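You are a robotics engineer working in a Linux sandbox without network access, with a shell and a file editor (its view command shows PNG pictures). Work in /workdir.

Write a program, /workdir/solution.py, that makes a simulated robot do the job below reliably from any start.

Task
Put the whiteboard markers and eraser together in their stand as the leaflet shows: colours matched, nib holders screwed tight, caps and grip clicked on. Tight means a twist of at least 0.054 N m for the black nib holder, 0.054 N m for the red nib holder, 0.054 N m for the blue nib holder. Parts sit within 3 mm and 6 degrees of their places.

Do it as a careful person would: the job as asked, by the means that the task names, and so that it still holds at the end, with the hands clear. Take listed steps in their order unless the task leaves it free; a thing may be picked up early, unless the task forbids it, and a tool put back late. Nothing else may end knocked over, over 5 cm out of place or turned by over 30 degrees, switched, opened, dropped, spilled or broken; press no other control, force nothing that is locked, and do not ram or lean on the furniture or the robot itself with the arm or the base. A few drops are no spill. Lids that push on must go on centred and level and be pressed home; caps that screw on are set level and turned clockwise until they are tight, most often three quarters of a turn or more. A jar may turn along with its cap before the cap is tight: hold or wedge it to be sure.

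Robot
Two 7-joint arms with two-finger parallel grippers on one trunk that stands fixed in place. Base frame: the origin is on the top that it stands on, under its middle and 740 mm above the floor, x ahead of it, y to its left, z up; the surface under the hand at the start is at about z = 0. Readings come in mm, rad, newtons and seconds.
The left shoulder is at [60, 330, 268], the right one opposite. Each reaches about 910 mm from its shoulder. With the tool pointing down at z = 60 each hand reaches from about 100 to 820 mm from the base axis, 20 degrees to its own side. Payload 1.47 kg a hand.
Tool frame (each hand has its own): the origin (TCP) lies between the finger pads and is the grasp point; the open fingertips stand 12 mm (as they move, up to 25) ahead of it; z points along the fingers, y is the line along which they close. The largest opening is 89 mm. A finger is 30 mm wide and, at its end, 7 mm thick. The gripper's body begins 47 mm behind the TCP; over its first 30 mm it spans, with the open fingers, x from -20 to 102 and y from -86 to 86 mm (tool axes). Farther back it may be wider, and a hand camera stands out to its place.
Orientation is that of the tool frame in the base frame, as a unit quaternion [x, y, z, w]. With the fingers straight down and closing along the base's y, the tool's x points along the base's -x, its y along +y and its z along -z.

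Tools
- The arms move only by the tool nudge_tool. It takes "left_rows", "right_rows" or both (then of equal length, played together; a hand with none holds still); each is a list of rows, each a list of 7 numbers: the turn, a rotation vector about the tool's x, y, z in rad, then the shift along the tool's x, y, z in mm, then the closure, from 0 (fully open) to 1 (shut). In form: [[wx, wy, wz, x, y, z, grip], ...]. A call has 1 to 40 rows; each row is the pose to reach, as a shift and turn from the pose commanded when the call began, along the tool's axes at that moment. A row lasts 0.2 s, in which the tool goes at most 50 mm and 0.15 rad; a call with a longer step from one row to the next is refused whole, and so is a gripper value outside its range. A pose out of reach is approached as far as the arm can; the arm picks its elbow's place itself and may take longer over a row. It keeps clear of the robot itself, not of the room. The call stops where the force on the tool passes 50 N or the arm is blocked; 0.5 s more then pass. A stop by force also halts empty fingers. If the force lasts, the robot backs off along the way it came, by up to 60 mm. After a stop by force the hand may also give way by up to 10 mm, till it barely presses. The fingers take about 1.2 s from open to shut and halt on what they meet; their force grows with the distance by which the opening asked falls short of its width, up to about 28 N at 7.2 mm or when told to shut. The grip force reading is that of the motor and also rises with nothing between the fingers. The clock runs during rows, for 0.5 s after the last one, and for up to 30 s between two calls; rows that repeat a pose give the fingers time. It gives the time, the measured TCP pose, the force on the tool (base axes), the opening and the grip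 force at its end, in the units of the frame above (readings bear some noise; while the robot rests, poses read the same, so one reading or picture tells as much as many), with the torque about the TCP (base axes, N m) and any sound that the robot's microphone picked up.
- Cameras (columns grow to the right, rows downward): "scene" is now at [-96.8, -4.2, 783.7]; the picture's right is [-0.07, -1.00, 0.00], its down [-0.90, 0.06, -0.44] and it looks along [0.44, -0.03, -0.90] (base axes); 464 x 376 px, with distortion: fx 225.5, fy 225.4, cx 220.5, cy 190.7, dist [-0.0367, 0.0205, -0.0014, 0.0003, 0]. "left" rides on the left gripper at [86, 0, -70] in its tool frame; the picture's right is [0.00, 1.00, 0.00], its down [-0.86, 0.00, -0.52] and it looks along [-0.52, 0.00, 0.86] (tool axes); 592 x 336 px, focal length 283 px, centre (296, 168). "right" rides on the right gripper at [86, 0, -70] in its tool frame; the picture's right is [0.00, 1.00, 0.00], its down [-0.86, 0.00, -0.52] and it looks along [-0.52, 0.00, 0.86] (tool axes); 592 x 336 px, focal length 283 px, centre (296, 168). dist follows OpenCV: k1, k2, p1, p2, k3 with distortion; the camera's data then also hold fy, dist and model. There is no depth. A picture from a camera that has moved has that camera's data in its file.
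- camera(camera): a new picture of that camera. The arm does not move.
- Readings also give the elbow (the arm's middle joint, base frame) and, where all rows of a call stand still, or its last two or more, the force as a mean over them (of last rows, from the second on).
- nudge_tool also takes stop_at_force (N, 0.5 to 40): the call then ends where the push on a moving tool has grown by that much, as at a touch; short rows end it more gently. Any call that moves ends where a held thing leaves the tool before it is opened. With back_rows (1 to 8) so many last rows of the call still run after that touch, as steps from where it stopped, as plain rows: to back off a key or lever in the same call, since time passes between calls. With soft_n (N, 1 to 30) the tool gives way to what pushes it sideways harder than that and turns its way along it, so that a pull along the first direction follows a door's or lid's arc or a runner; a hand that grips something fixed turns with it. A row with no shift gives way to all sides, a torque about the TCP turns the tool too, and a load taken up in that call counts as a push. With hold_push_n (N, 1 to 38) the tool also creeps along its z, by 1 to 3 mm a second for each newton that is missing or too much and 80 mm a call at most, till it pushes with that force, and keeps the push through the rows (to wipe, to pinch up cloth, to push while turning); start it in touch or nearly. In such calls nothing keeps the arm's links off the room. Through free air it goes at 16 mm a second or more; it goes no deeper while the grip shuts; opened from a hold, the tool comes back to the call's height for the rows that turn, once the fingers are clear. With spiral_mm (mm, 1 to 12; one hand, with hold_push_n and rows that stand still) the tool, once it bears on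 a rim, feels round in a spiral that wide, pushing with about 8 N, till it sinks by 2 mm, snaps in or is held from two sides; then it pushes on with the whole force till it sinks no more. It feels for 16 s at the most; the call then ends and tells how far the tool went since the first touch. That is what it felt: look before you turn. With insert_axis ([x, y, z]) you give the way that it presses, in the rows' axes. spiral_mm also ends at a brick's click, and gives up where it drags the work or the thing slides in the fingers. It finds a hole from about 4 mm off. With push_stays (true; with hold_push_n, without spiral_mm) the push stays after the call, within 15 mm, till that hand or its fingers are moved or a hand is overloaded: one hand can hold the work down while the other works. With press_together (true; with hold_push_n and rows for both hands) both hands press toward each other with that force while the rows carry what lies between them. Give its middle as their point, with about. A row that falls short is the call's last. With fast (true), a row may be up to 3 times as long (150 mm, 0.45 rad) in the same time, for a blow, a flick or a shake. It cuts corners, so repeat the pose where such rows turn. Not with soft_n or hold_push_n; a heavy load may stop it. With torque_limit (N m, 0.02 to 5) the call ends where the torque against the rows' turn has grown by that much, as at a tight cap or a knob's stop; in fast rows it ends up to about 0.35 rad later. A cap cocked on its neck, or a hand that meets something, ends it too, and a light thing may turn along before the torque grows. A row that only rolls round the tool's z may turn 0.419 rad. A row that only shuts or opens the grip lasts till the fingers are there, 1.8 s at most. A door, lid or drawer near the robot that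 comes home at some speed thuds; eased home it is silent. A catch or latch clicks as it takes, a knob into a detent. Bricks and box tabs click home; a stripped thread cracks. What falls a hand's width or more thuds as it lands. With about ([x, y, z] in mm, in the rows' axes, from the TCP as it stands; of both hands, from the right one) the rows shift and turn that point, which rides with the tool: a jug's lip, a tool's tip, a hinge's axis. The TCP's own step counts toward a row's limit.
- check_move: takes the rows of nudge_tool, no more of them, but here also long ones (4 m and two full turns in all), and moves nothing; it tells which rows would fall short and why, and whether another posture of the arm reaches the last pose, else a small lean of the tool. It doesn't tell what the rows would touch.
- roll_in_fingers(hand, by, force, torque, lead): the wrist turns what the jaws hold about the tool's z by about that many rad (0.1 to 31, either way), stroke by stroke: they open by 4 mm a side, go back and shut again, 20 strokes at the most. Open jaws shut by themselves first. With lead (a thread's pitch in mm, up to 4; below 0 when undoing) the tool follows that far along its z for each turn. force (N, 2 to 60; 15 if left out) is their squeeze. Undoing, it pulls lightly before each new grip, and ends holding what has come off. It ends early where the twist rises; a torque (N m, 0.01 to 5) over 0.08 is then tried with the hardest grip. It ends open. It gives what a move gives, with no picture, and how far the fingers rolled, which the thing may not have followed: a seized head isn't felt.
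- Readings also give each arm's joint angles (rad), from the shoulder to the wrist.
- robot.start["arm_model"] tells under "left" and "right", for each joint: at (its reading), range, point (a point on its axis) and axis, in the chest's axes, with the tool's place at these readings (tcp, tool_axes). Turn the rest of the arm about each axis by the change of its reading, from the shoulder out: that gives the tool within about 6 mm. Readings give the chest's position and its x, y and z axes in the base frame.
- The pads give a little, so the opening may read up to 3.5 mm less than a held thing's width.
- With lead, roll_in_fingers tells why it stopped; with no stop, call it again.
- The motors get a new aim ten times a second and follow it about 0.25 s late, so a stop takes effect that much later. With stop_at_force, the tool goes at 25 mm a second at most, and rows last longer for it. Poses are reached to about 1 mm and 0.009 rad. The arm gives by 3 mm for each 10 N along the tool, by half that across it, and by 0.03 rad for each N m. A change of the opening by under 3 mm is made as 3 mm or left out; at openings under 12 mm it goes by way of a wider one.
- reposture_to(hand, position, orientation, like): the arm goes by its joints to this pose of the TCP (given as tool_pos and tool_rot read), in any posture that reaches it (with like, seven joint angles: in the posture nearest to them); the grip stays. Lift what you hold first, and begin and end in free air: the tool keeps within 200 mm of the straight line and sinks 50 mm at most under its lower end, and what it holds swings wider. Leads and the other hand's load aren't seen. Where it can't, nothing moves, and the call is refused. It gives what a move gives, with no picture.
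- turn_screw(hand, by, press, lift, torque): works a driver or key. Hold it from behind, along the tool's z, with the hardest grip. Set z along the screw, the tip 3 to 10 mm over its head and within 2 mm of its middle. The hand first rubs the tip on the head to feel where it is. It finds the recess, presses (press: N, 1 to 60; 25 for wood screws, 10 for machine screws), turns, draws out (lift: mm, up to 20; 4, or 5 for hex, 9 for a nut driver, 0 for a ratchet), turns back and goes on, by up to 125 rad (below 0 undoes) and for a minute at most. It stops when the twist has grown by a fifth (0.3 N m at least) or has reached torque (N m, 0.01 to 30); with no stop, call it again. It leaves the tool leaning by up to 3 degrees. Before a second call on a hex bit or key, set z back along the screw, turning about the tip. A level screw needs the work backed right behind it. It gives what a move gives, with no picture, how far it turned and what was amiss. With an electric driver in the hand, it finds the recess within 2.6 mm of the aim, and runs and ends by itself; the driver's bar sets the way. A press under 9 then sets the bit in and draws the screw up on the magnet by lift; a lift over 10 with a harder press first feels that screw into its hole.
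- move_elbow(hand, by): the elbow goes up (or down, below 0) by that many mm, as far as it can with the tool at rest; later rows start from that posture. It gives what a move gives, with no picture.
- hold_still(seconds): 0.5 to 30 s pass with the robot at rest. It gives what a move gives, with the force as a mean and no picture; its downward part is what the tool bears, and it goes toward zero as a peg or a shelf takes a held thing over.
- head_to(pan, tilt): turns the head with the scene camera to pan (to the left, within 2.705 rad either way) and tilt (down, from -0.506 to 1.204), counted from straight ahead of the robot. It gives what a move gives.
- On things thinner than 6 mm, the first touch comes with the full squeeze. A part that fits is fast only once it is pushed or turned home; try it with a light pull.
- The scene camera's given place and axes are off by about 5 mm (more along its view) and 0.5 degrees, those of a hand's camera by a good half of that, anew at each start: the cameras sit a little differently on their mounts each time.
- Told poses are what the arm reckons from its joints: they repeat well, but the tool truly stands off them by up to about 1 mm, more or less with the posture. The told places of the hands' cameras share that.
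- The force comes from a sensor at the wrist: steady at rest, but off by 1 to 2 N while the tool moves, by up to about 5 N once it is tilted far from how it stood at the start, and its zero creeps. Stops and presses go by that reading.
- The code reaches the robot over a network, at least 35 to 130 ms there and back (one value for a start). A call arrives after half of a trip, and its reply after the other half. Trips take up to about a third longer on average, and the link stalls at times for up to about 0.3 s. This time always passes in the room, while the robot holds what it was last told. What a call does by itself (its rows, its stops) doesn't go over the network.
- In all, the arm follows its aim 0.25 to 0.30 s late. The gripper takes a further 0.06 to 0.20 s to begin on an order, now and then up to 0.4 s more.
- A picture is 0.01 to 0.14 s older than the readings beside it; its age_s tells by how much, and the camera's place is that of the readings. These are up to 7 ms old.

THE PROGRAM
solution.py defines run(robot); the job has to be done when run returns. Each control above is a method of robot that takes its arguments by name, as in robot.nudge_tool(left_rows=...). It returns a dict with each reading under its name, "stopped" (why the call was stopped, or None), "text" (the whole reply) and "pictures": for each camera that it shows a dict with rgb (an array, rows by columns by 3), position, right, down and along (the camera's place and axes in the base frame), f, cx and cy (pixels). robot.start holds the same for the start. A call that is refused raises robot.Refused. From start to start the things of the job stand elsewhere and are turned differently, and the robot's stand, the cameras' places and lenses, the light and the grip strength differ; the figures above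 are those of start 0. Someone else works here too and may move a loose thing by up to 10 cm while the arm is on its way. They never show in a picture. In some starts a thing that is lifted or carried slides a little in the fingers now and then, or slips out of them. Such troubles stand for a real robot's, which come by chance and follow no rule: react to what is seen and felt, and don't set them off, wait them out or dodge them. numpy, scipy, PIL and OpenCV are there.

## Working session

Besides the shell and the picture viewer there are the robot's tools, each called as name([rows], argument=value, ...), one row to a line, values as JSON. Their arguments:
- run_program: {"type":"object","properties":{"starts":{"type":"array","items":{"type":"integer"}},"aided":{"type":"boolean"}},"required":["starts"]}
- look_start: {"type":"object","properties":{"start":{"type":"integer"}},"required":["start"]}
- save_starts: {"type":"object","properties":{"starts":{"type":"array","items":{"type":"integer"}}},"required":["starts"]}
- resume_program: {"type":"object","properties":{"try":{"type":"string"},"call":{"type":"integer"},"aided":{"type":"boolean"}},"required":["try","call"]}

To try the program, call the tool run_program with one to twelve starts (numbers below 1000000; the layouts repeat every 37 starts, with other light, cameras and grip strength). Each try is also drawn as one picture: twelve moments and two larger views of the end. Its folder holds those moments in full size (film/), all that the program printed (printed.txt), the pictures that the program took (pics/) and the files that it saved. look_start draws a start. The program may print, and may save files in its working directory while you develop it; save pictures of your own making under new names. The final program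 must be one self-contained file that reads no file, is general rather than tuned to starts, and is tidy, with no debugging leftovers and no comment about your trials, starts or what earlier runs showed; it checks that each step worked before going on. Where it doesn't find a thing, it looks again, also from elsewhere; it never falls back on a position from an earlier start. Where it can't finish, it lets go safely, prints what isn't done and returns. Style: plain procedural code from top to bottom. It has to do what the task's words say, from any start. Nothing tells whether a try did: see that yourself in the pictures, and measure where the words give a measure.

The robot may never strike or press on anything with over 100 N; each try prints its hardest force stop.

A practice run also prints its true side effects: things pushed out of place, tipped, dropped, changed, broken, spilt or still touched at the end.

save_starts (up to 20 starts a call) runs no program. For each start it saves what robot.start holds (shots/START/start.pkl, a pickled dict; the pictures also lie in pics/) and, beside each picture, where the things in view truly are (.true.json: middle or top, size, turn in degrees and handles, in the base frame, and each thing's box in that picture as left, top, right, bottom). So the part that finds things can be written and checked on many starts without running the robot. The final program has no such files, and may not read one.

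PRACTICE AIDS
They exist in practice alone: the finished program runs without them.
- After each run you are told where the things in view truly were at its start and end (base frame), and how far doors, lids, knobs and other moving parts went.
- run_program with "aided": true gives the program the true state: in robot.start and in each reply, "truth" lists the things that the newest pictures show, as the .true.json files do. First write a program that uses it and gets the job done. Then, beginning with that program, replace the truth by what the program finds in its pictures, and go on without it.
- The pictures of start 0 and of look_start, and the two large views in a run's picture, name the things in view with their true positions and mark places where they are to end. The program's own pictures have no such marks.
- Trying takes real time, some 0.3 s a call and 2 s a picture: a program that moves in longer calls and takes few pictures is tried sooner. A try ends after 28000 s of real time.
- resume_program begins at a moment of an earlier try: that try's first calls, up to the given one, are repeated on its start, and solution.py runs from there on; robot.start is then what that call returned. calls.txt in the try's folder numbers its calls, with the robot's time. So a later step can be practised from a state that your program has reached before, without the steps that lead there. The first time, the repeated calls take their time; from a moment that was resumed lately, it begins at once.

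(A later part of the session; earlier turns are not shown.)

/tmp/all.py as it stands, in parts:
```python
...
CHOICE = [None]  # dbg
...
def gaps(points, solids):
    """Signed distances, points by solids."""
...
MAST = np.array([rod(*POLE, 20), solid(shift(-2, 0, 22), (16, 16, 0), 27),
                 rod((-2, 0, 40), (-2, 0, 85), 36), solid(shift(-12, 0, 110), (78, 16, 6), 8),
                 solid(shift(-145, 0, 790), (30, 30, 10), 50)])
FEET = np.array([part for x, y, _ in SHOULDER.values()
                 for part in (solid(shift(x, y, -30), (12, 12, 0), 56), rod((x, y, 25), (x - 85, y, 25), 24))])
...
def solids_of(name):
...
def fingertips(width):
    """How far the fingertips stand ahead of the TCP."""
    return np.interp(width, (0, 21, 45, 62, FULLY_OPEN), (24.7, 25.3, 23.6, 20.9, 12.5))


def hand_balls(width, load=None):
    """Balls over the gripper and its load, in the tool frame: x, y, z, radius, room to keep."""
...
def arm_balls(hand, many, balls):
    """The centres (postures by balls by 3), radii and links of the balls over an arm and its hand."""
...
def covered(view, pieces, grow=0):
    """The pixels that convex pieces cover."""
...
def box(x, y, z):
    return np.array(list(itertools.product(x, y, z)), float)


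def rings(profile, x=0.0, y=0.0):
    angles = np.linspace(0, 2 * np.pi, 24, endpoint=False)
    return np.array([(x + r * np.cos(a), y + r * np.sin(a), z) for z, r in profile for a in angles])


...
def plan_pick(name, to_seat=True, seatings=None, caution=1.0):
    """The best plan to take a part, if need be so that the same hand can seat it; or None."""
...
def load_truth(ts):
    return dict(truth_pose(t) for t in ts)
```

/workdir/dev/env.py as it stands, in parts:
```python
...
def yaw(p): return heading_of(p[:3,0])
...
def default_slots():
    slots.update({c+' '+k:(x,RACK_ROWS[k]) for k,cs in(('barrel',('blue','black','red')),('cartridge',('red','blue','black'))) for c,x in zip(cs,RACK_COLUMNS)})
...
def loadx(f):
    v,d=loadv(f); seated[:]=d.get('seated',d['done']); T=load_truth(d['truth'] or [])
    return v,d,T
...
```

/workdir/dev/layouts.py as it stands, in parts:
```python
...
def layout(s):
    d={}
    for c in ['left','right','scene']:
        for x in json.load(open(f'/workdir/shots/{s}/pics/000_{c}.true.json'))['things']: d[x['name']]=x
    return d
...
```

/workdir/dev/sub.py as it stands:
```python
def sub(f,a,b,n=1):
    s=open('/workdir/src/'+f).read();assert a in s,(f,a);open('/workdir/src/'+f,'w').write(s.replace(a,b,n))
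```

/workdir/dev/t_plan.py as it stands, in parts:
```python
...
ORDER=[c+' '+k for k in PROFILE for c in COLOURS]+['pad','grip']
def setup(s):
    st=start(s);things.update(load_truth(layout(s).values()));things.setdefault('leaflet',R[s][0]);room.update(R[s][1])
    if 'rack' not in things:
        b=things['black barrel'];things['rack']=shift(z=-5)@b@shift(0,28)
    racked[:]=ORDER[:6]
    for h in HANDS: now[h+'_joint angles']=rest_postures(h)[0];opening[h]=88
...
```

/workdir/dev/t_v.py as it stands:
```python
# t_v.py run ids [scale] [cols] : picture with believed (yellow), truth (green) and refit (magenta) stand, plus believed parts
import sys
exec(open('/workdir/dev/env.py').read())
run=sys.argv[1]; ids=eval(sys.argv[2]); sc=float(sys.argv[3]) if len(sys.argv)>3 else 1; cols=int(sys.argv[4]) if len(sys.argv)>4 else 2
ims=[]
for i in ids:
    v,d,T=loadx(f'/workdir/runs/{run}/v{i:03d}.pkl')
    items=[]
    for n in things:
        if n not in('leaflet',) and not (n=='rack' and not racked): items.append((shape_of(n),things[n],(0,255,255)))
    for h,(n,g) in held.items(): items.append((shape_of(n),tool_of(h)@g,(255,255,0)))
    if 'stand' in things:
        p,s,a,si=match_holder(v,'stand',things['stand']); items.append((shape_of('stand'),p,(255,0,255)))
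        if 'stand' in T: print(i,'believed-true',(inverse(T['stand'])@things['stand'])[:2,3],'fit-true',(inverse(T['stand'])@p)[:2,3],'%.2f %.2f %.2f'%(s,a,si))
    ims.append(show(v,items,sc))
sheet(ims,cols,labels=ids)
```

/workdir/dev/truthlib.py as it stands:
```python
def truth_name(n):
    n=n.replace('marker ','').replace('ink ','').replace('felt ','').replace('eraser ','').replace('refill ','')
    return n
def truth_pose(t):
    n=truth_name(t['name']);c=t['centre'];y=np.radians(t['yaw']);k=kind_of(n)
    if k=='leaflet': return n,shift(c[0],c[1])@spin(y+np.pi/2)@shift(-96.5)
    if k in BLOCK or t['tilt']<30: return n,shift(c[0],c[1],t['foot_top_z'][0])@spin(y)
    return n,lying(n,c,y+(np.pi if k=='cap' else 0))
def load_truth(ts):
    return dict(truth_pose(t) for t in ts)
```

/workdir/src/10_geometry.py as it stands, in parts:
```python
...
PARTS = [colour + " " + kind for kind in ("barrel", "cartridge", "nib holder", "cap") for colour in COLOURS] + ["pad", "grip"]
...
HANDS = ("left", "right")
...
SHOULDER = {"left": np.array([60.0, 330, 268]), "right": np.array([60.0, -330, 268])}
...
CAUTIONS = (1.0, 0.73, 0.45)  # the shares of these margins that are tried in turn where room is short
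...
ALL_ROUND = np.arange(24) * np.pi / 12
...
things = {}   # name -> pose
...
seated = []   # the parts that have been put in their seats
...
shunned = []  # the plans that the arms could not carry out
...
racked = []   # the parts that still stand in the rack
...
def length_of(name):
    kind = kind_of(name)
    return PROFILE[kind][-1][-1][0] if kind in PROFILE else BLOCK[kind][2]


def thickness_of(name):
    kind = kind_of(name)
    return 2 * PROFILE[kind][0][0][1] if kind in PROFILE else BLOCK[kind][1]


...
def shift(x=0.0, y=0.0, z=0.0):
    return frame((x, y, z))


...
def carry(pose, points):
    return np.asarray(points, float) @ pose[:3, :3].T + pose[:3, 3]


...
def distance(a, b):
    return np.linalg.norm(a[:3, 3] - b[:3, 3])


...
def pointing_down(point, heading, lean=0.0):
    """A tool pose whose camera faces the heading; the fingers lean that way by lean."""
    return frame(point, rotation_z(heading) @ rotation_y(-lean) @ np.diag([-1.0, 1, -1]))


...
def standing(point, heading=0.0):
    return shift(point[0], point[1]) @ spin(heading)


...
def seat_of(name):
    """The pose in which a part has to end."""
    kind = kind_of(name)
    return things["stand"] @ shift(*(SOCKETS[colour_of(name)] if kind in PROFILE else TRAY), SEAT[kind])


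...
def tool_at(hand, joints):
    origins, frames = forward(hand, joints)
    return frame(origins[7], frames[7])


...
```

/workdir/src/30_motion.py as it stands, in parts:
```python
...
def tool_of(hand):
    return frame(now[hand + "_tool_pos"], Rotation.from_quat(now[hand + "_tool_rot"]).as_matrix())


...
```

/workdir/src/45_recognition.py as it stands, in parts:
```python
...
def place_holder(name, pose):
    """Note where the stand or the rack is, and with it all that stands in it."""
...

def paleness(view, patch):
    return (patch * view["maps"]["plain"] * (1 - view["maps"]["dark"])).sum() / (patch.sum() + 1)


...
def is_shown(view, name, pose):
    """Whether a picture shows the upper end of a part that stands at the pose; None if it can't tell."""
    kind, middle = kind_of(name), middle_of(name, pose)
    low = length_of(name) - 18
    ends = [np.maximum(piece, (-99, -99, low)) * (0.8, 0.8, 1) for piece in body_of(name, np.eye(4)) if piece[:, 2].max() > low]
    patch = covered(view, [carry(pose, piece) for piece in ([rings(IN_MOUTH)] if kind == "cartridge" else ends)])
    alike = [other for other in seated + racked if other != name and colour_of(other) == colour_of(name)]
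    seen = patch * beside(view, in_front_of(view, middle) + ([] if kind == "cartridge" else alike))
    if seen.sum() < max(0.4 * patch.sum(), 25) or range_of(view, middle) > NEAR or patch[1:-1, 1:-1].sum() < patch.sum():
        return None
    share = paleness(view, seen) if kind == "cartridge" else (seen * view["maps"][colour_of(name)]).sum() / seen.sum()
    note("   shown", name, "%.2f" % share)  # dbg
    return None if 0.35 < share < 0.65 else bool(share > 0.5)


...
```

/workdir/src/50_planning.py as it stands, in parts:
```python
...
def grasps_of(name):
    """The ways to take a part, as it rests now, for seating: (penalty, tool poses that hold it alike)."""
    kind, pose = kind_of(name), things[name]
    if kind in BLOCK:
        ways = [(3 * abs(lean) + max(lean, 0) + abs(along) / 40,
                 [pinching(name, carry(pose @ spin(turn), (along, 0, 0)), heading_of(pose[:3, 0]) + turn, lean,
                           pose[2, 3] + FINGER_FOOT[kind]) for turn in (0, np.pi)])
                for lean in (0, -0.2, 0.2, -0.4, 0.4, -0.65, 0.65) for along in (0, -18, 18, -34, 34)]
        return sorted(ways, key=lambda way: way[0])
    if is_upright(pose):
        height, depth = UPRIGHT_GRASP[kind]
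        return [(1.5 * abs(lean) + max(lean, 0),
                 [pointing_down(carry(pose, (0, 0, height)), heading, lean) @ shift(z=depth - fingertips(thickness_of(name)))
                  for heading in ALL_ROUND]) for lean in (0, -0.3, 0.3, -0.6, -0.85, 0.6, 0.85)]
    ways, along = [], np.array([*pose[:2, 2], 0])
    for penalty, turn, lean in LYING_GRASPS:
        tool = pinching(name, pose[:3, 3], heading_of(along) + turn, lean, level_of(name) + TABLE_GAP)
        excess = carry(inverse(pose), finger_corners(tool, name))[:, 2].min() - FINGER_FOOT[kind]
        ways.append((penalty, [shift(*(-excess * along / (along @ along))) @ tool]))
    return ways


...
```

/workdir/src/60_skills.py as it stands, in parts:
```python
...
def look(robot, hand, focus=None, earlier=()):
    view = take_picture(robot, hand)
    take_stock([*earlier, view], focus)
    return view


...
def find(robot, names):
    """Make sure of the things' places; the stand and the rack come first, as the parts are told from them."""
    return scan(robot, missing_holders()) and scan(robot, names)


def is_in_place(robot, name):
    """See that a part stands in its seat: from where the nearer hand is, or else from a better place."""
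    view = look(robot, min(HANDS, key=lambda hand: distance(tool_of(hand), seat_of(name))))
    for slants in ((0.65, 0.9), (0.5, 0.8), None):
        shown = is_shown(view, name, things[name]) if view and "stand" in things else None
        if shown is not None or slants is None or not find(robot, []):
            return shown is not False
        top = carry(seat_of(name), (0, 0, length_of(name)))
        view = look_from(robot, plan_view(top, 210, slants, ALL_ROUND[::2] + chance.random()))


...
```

```bash
cd /workdir; python dev/t_v.py 045_start304 "[1,2,5,9]" 1 2 >/dev/null; cat > dev/t_304.py <<'EOF'
exec(open('/workdir/dev/env.py').read())
v,d,T=loadx('/workdir/runs/045_start304/v015.pkl')
for n in things: print(n,things[n][:3,3], '%.0f'%np.degrees(yaw(things[n])))
print(racked,seated)
def self_gap(hand,q,width=35):
    balls=hand_balls(width);centres,radii,links=arm_balls(hand,np.array([q]),balls)
    coarse, radii = (links < 7) | (radii > 12), radii + 6 * (radii < 15)
    first, second = np.nonzero((links[:, None] - links[None] >= 3) & (coarse | (np.arange(len(links)) % 3 == 0))[:, None])
    between = np.linalg.norm(centres[:, first] - centres[:, second], axis=2) - radii[first] - radii[second]
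    near_wrist = (links[first] == 7) & (links[second] == 4)
    g=(between + 18 * near_wrist)[0];k=g.argmin()
    return '%.1f links %d(%d)-%d(%d)'%(g[k],links[first[k]],first[k],links[second[k]],second[k])
import re
for line in open('/workdir/runs/045_start304/log.txt'):
    if 'not arrived' in line and float(line.split()[0])<270:
        a,b=[np.array(x.split(),float) for x in re.findall(r'\[([^\]]*)\]',line)]
        print('refused',self_gap('left',a),tool_at('left',a)[:3,3],tool_at('left',a)[:3,2],tool_at('left',a)[:3,0],' reached',self_gap('left',b))
EOF
python dev/t_304.py
```

```text
leaflet [482.68 141.24  -0.  ] 0
stand [ 453.53 -177.31    0.  ] -174
rack [204.08 321.24  -0.  ] -64
blue barrel [155.11 358.81   5.  ] -64
black cartridge [253.05 283.68   5.  ] -64
red cartridge [205.64 382.94   5.  ] -64
blue cartridge [229.34 333.31   5.  ] -64
pad [371.06  87.74  -0.  ] 18
grip [ 300.54 -302.74    0.  ] 171
red nib holder [225.2   35.21  14.79] -33
red cap [204.86 -35.93  10.5 ] -51
blue nib holder [   4.19 -108.7    14.79] -79
black nib holder [ 157.75 -303.23   14.79] -106
black cap [  61.13 -186.21   10.5 ] 36
blue cap [123.59 151.73  10.5 ] 73
black barrel [ 573.68 -172.17    8.  ] -174
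red barrel [ 516.03 -178.5     8.  ] -174
['blue barrel', 'black cartridge', 'red cartridge', 'blue cartridge'] ['black barrel', 'red barrel']
refused 19.8 links 7(57)-0(2) [154.15 357.78 137.82] [-0.49 -0.29 -0.82] [ 0.71  0.41 -0.57]  reached 63.2 links 7(57)-0(2)
refused 23.5 links 7(57)-0(2) [156.7  360.38 137.82] [-0.49 -0.28 -0.83] [ 0.72  0.41 -0.56]  reached 34.7 links 7(57)-0(2)
refused 21.5 links 7(57)-0(2) [155.12 359.6  136.97] [-0.49 -0.28 -0.82] [ 0.71  0.42 -0.57]  reached 38.0 links 7(57)-0(3)
refused 22.6 links 7(33)-1(6) [156.97 359.13 138.4 ] [-0.49 -0.28 -0.83] [ 0.71  0.42 -0.56]  reached 41.5 links 7(33)-1(6)
refused 21.9 links 7(57)-0(2) [156.23 358.23 138.62] [-0.49 -0.28 -0.83] [ 0.72  0.41 -0.56]  reached 43.4 links 7(57)-0(3)
refused 20.7 links 7(57)-0(2) [155.16 358.02 137.94] [-0.49 -0.29 -0.82] [ 0.71  0.42 -0.57]  reached 37.6 links 7(57)-0(3)
refused 22.7 links 7(57)-0(2) [156.98 358.5  138.24] [-0.49 -0.28 -0.83] [ 0.71  0.41 -0.56]  reached 34.6 links 7(57)-0(3)
refused 23.7 links 7(57)-0(2) [157.48 359.71 138.21] [-0.48 -0.28 -0.83] [ 0.72  0.42 -0.56]  reached 34.8 links 7(57)-0(3)
```

View /workdir/view/a.png

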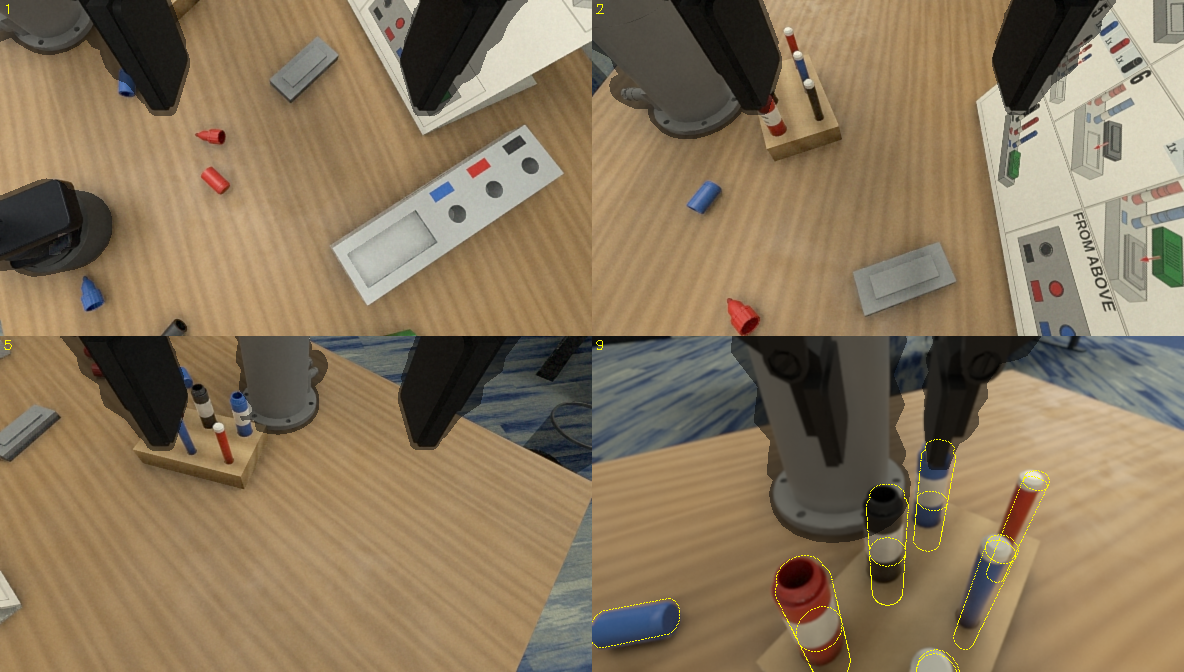

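```bash
cd /workdir
cat > dev/t_rackplan.py <<'EOF'
# racks placed close to an arm's foot or the mast: has every part a plan at full caution?
exec(open('/workdir/dev/t_plan.py').read().split("if __name__")[0])
from multiprocessing import Pool
note=lambda *a:None
def one(seed):
    rng=np.random.default_rng(seed); setup(8); default_slots()
    for n in list(things):
        if n not in('stand','leaflet'): del things[n]
    seated.clear();shunned.clear()
    while True:
        c=[SHOULDER['left'],SHOULDER['right'],np.zeros(3)][seed%3][:2]
        a=rng.uniform(-1.7,1.7); p=standing(c+rng.uniform(90,190)*np.array([np.cos(a),np.sin(a)]),rng.uniform(0,6.3))
        pts=carry(p,box(np.linspace(-80,80,17),np.linspace(-48,48,11),[5]))
        g=gaps(pts,np.vstack([FEET,MAST])).min()
        if 2<g<25 and gaps(pts,np.array(solids_of('stand'))).min()>30: break
    racked[:]=ORDER[:6]; place_holder('rack',p); out=[]
    for n in ORDER[:6]:
        q=plan_pick(n)
        if not q:
            m=next((c for c in CAUTIONS if plan_pick(n,False,caution=c)),None)
            out.append('%s:%s(%.0f)'%(n[:3]+n.split()[1][:3],m,np.linalg.norm(things[n][:2,3]-c)))
        elif CHOICE[0][0]>1.85: out.append('[%s %.1f]'%(n[:3]+n.split()[1][:3],CHOICE[0][0]))
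        racked.remove(n);things[n]=seat_of(n)
    return '%d g%.0f %s %s'%(seed,g,p[:2,3].round(),' '.join(out))
with Pool(4) as P:
    for r in P.imap(one,range(int(sys.argv[1]))): print(r,flush=True)
EOF
nproc; time OMP_NUM_THREADS=1 python dev/t_rackplan.py 30
```

```text
2
0 g20 [212. 388.] 
1 g14 [ 201. -422.] 
2 g22 [  27. -147.] 
3 g19 [ 93. 205.] blabar:0.45(101) redbar:0.73(106)
4 g3 [  82. -479.] redbar:None(91)
5 g12 [110.  80.] redcar:0.45(80)
6 g18 [ 41. 143.] 
7 g21 [  41. -501.] 
8 g7 [124. -27.] redcar:0.45(75)
9 g11 [187. 226.] 
10 g14 [ 112. -461.] 
11 g4 [  -3. -105.] 
12 g6 [145. 461.] redbar:0.73(99)
13 g22 [ 117. -164.] 
14 g3 [ 54. 114.] 
15 g16 [ 52. 498.] redbar:0.73(107)
16 g21 [ 122. -477.] 
17 g22 [  -1. -147.] 
18 g12 [ 53. 166.] 
19 g12 [ 143. -213.] 
20 g2 [131.  10.] redcar:None(70)
21 g8 [ 63. 454.] 
22 g9 [ 208. -302.] 
23 g20 [  40. -150.] 
24 g5 [169. 259.] blabar:0.73(107) redbar:0.45(86)
25 g24 [  43. -162.] 
26 g15 [  64. -125.] 
27 g5 [151. 449.] blubar:0.73(92)
28 g23 [ 125. -164.] 
29 g19 [-12. 176.] 
real	4m12.305s
user	8m5.643s
sys	0m2.486s
```

```bash
cd /workdir; python - <<'EOF'
exec(open('/workdir/dev/sub.py').read())
sub('50_planning.py','''        return [(1.5 * abs(lean) + max(lean, 0),
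                 [pointing_down(carry(pose, (0, 0, height)), heading, lean) @ shift(z=depth - fingertips(thickness_of(name)))
                  for heading in ALL_ROUND]) for lean in (0, -0.3, 0.3, -0.6, -0.85, 0.6, 0.85)]
''','''        forms = [(lean, 0, depth) for lean in (0, -0.3, 0.3, -0.6, -0.85, 0.6, 0.85)]
        forms += [(lean, 7 * np.sign(lean), 6) for lean in (-0.6, -0.85, 0.6, 0.85)]  # by the fingers' corner
        return [(1.5 * abs(lean) + max(lean, 0) + abs(aside) / 7,
                 [pointing_down(carry(pose, (0, 0, height)), heading, lean) @ shift(aside, 0, depth - fingertips(thickness_of(name)))
                  for heading in ALL_ROUND]) for lean, aside, depth in forms]
''')
EOF
time OMP_NUM_THREADS=1 python dev/t_rackplan.py 30 | grep "[a-z]\{6\}"
```

```text
3 g19 [ 93. 205.] [blabar 2.5] [redbar 2.5]
4 g3 [  82. -479.] [redbar 2.5]
5 g12 [110.  80.] [redcar 1.9]
8 g7 [124. -27.] [redcar 1.9]
12 g6 [145. 461.] [redbar 2.5]
15 g16 [ 52. 498.] [redbar 2.5]
20 g2 [131.  10.] redcar:None(70)
24 g5 [169. 259.] [blabar 1.9] [redbar 2.5]
27 g5 [151. 449.] [blubar 2.5]
real	4m11.941s
user	8m4.256s
sys	0m2.135s
```

```bash
cd /workdir; cat dev/layouts.py; python - <<'EOF'
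exec(open('/workdir/dev/env.py').read())
import os
S=sorted(int(d) for d in os.listdir('/workdir/shots') if d.isdigit())
print(len(S),S[:3],S[-3:])
from collections import defaultdict
D=defaultdict(list)
for s in S:
    T=load_truth(layout(s).values())
    ds=[min(np.linalg.norm(T[n][:2,3]-SHOULDER[h][:2]) for h in HANDS) for n in PARTS[:6] if n in T]
    dm=[np.linalg.norm(T[n][:2,3]) for n in PARTS[:6] if n in T]
    if ds: D[s%37].append('%d:%.0f/%.0f'%(s,min(ds),min(dm)))
for k in sorted(D):
    if min(min(map(float,x.split(':')[1].split('/'))) for x in D[k])<150: print(k,D[k])
EOF
```

```text
import json,pickle,numpy as np
def layout(s):
    d={}
    for c in ['left','right','scene']:
        for x in json.load(open(f'/workdir/shots/{s}/pics/000_{c}.true.json'))['things']: d[x['name']]=x
    return d
if __name__=='__main__':
    import cv2
    S=np.full((5*330,8*390,3),255,np.uint8)
    for s in range(37):
        d=layout(s); st=pickle.load(open(f'/workdir/shots/{s}/start.pkl','rb'))
        im=np.full((330,390,3),245,np.uint8)
        k=0.3
        P=lambda x,y:(int(195-y*k),int(250-x*k))
        for y in (330,-330): cv2.circle(im,P(60,y),int(65*k),(120,120,120),-1)
        cv2.circle(im,P(0,0),int(50*k),(120,90,90),-1)
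        for n,x in d.items():
            col=(0,0,255) if n.startswith('red') else (255,0,0) if n.startswith('blue') else (0,150,0) if 'grip' in n else (0,0,0)
            a=np.radians(x['yaw']); c=np.array(x['centre'][:2]); sx,sy=x['size'][:2]
            if x['tilt']>45 and 'leaflet' not in n: sx=x['size'][2]
            pts=[c+np.array([np.cos(a),np.sin(a)])*sx/2*i+np.array([-np.sin(a),np.cos(a)])*sy/2*j for i,j in((1,1),(1,-1),(-1,-1),(-1,1))]
            cv2.polylines(im,[np.array([P(*p) for p in pts])],True,col,1)
        for h in('left','right'):
            p=st[h+'_tool_pos']; cv2.drawMarker(im,P(p[0],p[1]),(0,160,255))
        cv2.putText(im,str(s),(5,20),0,0.7,(0,0,0),2)
        cv2.rectangle(im,(0,0),(389,329),(0,0,0))
        S[(s//8)*330:(s//8+1)*330,(s%8)*390:(s%8+1)*390]=im
        print(s,len(d),st['left_tool_pos'],st['right_tool_pos'],st['pictures']['scene']['position'],st['pictures']['scene']['f'],st['pictures']['left']['f'],st['pictures']['right']['f'],st['head pan, tilt'], d.get('leaflet',{}).get('centre'),d.get('leaflet',{}).get('size'),d.get('leaflet',{}).get('yaw'))
    cv2.imwrite('/workdir/view/a.png',S[:,:1560]);cv2.imwrite('/workdir/view/b.png',S[:1320,1560:])
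118 [0, 1, 2] [277, 278, 279]
1 ['1:146/477', '223:146/477', '260:146/477']
7 ['7:131/375', '229:131/375', '266:131/375']
8 ['8:103/333', '230:103/333', '267:103/333']
13 ['13:231/147', '235:231/147', '272:231/147']
26 ['26:238/149', '211:238/149', '248:238/149']
30 ['30:139/407', '215:139/407', '252:139/407']
34 ['34:140/183', '219:140/182', '256:140/183']
```

```bash
cd /workdir; tail -14 runs/045_start304/log.txt | cut -c1-140; grep -h " shown .*\(cap\|grip\|pad\)" runs/039_start*/log.txt runs/045_start*/log.txt | awk '{print $3, $NF}' | sort | awk '{c[$1]=c[$1]" "$2} END {for(k in c) print k, c[k]}' | cut -c1-200; ls runs/045_start304/v*.pkl | tail -2
```

```text
1105.5 picture 46 right
1105.5    follow stand [ 2.18 -3.18] 0.1 sup 0.98 agr 0.97 sight 0.47 r 359 steep 0.76
1105.5    shown black cap 0.24
1105.5 picture 47 right
1105.5    follow stand [ 2.26 -3.15] 0.0 sup 0.97 agr 0.97 sight 0.48 r 359 steep 0.76
1105.5    shown red cap 0.92
1105.5 picture 48 right
1105.5    follow stand [ 2.31 -3.24] 0.0 sup 0.98 agr 0.97 sight 0.48 r 359 steep 0.76
1108.4 picture 49 right
1108.4    follow stand [ 2.04 -3.02] -0.0 sup 0.96 agr 1.00 sight 0.32 r 187 steep 0.85
1108.4    follow rack [  3.04 -21.28] -1.6 sup 0.00 agr 0.30 sight 0.31 r 675 steep 0.24
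1108.4    shown grip 1.00
1116.0 picture 50 scene
1116.0 FINAL ('blue barrel 622.6/-3.0 blue cartridge 567.3/-7.0 blue nib holder 450.6/-73.2 blue cap 475.3/-94.5', 12)
pad  1.00 1.00 1.00 1.00 1.00 1.00 1.00 1.00 1.00 1.00 1.00 1.00 1.00 1.00 1.00 1.00 1.00 1.00 1.00
red  0.92 1.00 1.00 1.00 1.00 1.00 1.00 1.00 1.00 1.00 1.00 1.00 1.00 1.00 1.00 1.00 1.00 1.00 1.00 1.00 1.00 1.00 1.00 1.00 1.00 1.00 1.00 1.00 1.00
black  0.24 0.94 0.95 0.95 0.96 0.97 0.97 0.97 0.98 0.98 0.99 0.99 0.99 0.99 1.00 1.00 1.00 1.00 1.00 1.00 1.00 1.00 1.00
grip  0.96 0.98 0.99 0.99 1.00 1.00 1.00 1.00 1.00 1.00 1.00 1.00 1.00 1.00 1.00 1.00 1.00 1.00 1.00 1.00 1.00 1.00 1.00 1.00 1.00 1.00 1.00 1.00 1.00 1.00 1.00 1.00
blue  0.99 1.00 1.00 1.00 1.00 1.00 1.00 1.00 1.00 1.00 1.00 1.00 1.00 1.00 1.00 1.00 1.00 1.00 1.00 1.00 1.00 1.00 1.00 1.00 1.00
runs/045_start304/v049.pkl
runs/045_start304/v050.pkl
```

```bash
cd /workdir; python dev/t_v.py 045_start304 "[46]" 2 1
```

```text
46 believed-true [0.26 2.16] fit-true [ 2.46 -1.01] 0.98 0.97 0.47
```

View /workdir/view/a.png

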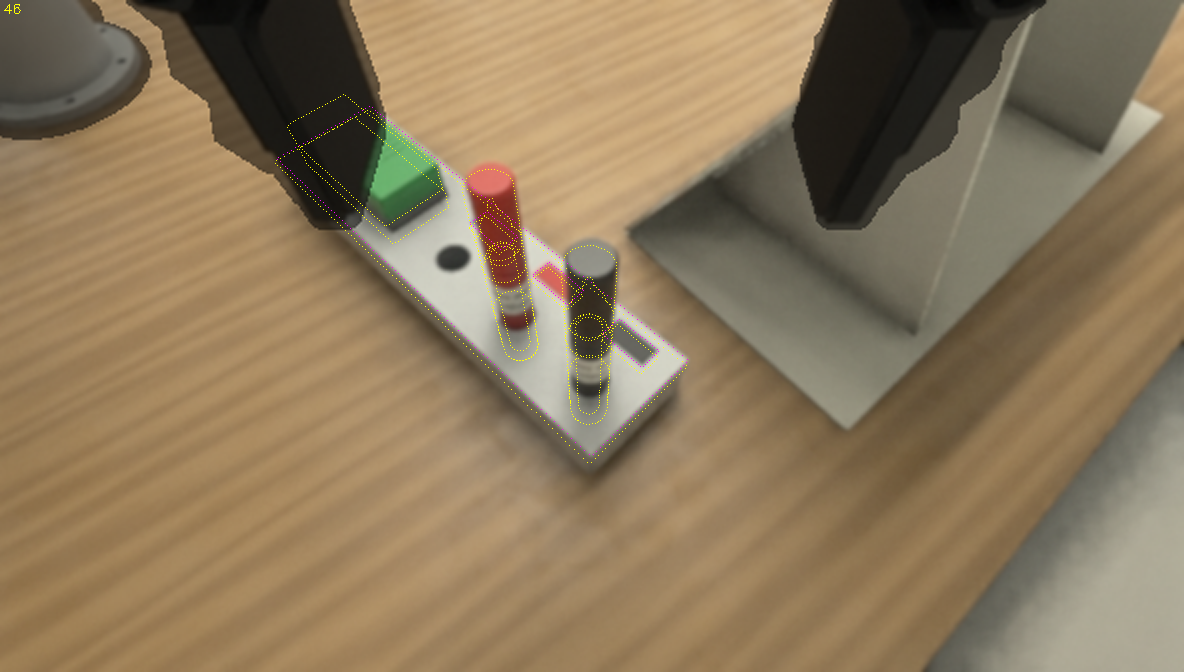

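```bash
cd /workdir; grep -n "def prepare" -A48 src/40_vision.py; grep -n "def covered" -A16 src/40_vision.py
```

```text
112:def prepare(camera, picture):
113-    rgb, focal = picture["rgb"], np.array([picture["f"], picture.get("fy", picture["f"])])
114-    centre = np.array([picture["cx"], picture["cy"]]) - 0.5
115-    within = np.ones(rgb.shape[:2], np.float32)
116-    if "dist" in picture:
117-        lens = np.array([[focal[0], 0, centre[0]], [0, focal[1], centre[1]], [0, 0, 1]])
118-        rgb, within = (cv2.undistort(image, lens, np.array(picture["dist"], float)) for image in (rgb, within))
119-    axes = Rotation.from_matrix(np.column_stack([picture[key] for key in ("right", "down", "along")])).as_matrix()
120-    pose = frame(picture["position"], axes) @ mounting.get(camera, np.eye(4))
121-    view = {"camera": camera, "pose": pose, "to_camera": inverse(pose), "focal": focal, "centre": centre}
122-    view["rgb"], view["maps"] = colour_maps(camera, rgb)
123-    vivid = sum(view["maps"][colour] for colour in ("red", "blue", "green")) > 0.6
124-    view["vivid"] = cv2.dilate(vivid.astype(np.float32), np.ones((9, 9), np.uint8))
125-    hidden = np.maximum(covered(view, robot_pieces(camera), 2), covered(view, feet_pieces(), 2) * (1 - view["vivid"]))
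126-    view["seen"] = (within > 0.99) * (1 - hidden)
127-    return view
128-
129-
130-def take_picture(robot, camera):
131-    reply = robot.camera(camera=camera)
132-    picture = reply["pictures"][camera]
133-    TRUTH[0] = reply.get("truth")  # dbg
134-    keep_picture(camera, picture)  # dbg
135-    if opening.get(camera) == FULLY_OPEN and calibration[camera] < WELL_CALIBRATED:
136-        calibrate(prepare(camera, picture))
137-    return prepare(camera, picture)
138-
139-
140-def shape_of(name):
141-    """How a thing looks, its largest patch of colour first."""
142-    kind, colour = kind_of(name), colour_of(name)
143-    if kind == "leaflet":
144-        return [("plain", [np.array([(x, y, z) for x, z in ((0, 2), LEAFLET_TOP) for y in (-210, 210)], float)])]
145-    if kind == "stand":
146-        (length, width, top), (a, b) = BLOCK[kind], np.array(LABEL_SIZE) / 2
147-        labels = [(hue, [box((x - a, x + a), (LABEL_ROW - b, LABEL_ROW + b), [top])]) for hue, (x, _) in SOCKETS.items()]
148-        return [("light", [box((-length / 2, length / 2), (-width / 2, width / 2), [top])])] + labels
149-    if kind == "rack":
150-        return [(hue, [piece + (x, y, RACK_FLOOR) for piece in pieces]) for part, (x, y) in slots.items()
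151-                for hue, pieces in [racked_shape_of(part)]]
152-    if kind == "barrel":
153-        return [(colour, [rings([(0, 10.5), (BAND[0], 10.5)])]), ("any", body_of(name, np.eye(4)))]
154-    if kind == "cartridge":
155-        return [(colour, [rings([(0, 6), (WHITE_END[0][0], 6)])]), ("light", [rings(WHITE_END)])]
156-    if kind == "grip":
157-        length, width, top = BLOCK[kind]
158-        return [(colour, [np.vstack([box((cut - length / 2, length / 2 - cut), (cut - width / 2, width / 2 - cut), heights)
159-                                     for cut, heights in ((0.3, (2, top - 2)), (2, (0.5, top)))])])]
160-    return [(colour, body_of(name, np.eye(4)))]
58:def covered(view, pieces, grow=0):
59-    """The pixels that convex pieces cover."""
60-    mask = np.zeros(view["rgb"].shape[:2], np.uint8)
61-    for piece in pieces:
62-        piece = piece[carry(view["to_camera"], piece)[:, 2] > 8]
63-        if len(piece) > 2:
64-            corners = np.clip(project(view, piece), -4000, 4000) * 8
65-            cv2.fillConvexPoly(mask, cv2.convexHull(corners.round().astype(np.int32)), 1, shift=3)
66-    if grow:
67-        mask = cv2.dilate(mask, cv2.getStructuringElement(cv2.MORPH_ELLIPSE, (2 * grow + 1,) * 2))
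68-    return mask.astype(np.float32)
69-
70-
71-def box(x, y, z):
72-    return np.array(list(itertools.product(x, y, z)), float)
73-
74-
```

```bash
cd /workdir; python - <<'EOF'
exec(open('/workdir/dev/sub.py').read())
sub('45_recognition.py','''def paleness(view, patch):
    return (patch * view["maps"]["plain"] * (1 - view["maps"]["dark"])).sum() / (patch.sum() + 1)
''','''def pale(view):
    return view["maps"]["plain"] * (1 - view["maps"]["dark"])


def paleness(view, patch):
    return (patch * pale(view)).sum() / (patch.sum() + 1)
''')
sub('45_recognition.py','''    if seen.sum() < max(0.4 * patch.sum(), 25)''','''    if kind == "cap":  # its flat top may glare
        seen *= 1 - covered(view, [carry(pose, rings([(length_of(name), 10.5)]))], 1) * pale(view)
    if seen.sum() < max(0.4 * patch.sum(), 25)''')
sub('60_skills.py','''    """See that a part stands in its seat: from where the nearer hand is, or else from a better place."""
    view = look(robot, min(HANDS, key=lambda hand: distance(tool_of(hand), seat_of(name))))
    for slants in ((0.65, 0.9), (0.5, 0.8), None):
        shown = is_shown(view, name, things[name]) if view and "stand" in things else None
        if shown is not None or slants is None or not find(robot, []):
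            return shown is not False
''','''    """See that a part stands in its seat: from where the nearer hand is, and in doubt from better places."""
    view, denials = look(robot, min(HANDS, key=lambda hand: distance(tool_of(hand), seat_of(name)))), 0
    for slants in ((0.65, 0.9), (0.5, 0.8), None):
        shown = is_shown(view, name, things[name]) if view and "stand" in things else None
        denials += shown is False
        if shown or denials == 2 or slants is None or not find(robot, []):
            return shown or not denials
''')
EOF
cat > /tmp/t.py <<'EOF'
exec(open('/workdir/dev/env.py').read())
v,d,T=loadx('/workdir/runs/045_start304/v046.pkl')
for n in ('black cap','red cap'): print(is_shown(v,n,things[n]))
print(is_shown(v,'blue cap',seat_of('blue cap')))
EOF
python /tmp/t.py; dev/build.sh
```

```text
None
1105.5    shown red cap 0.92
True
1105.5    shown blue cap 0.00
False
2183 solution.py
```

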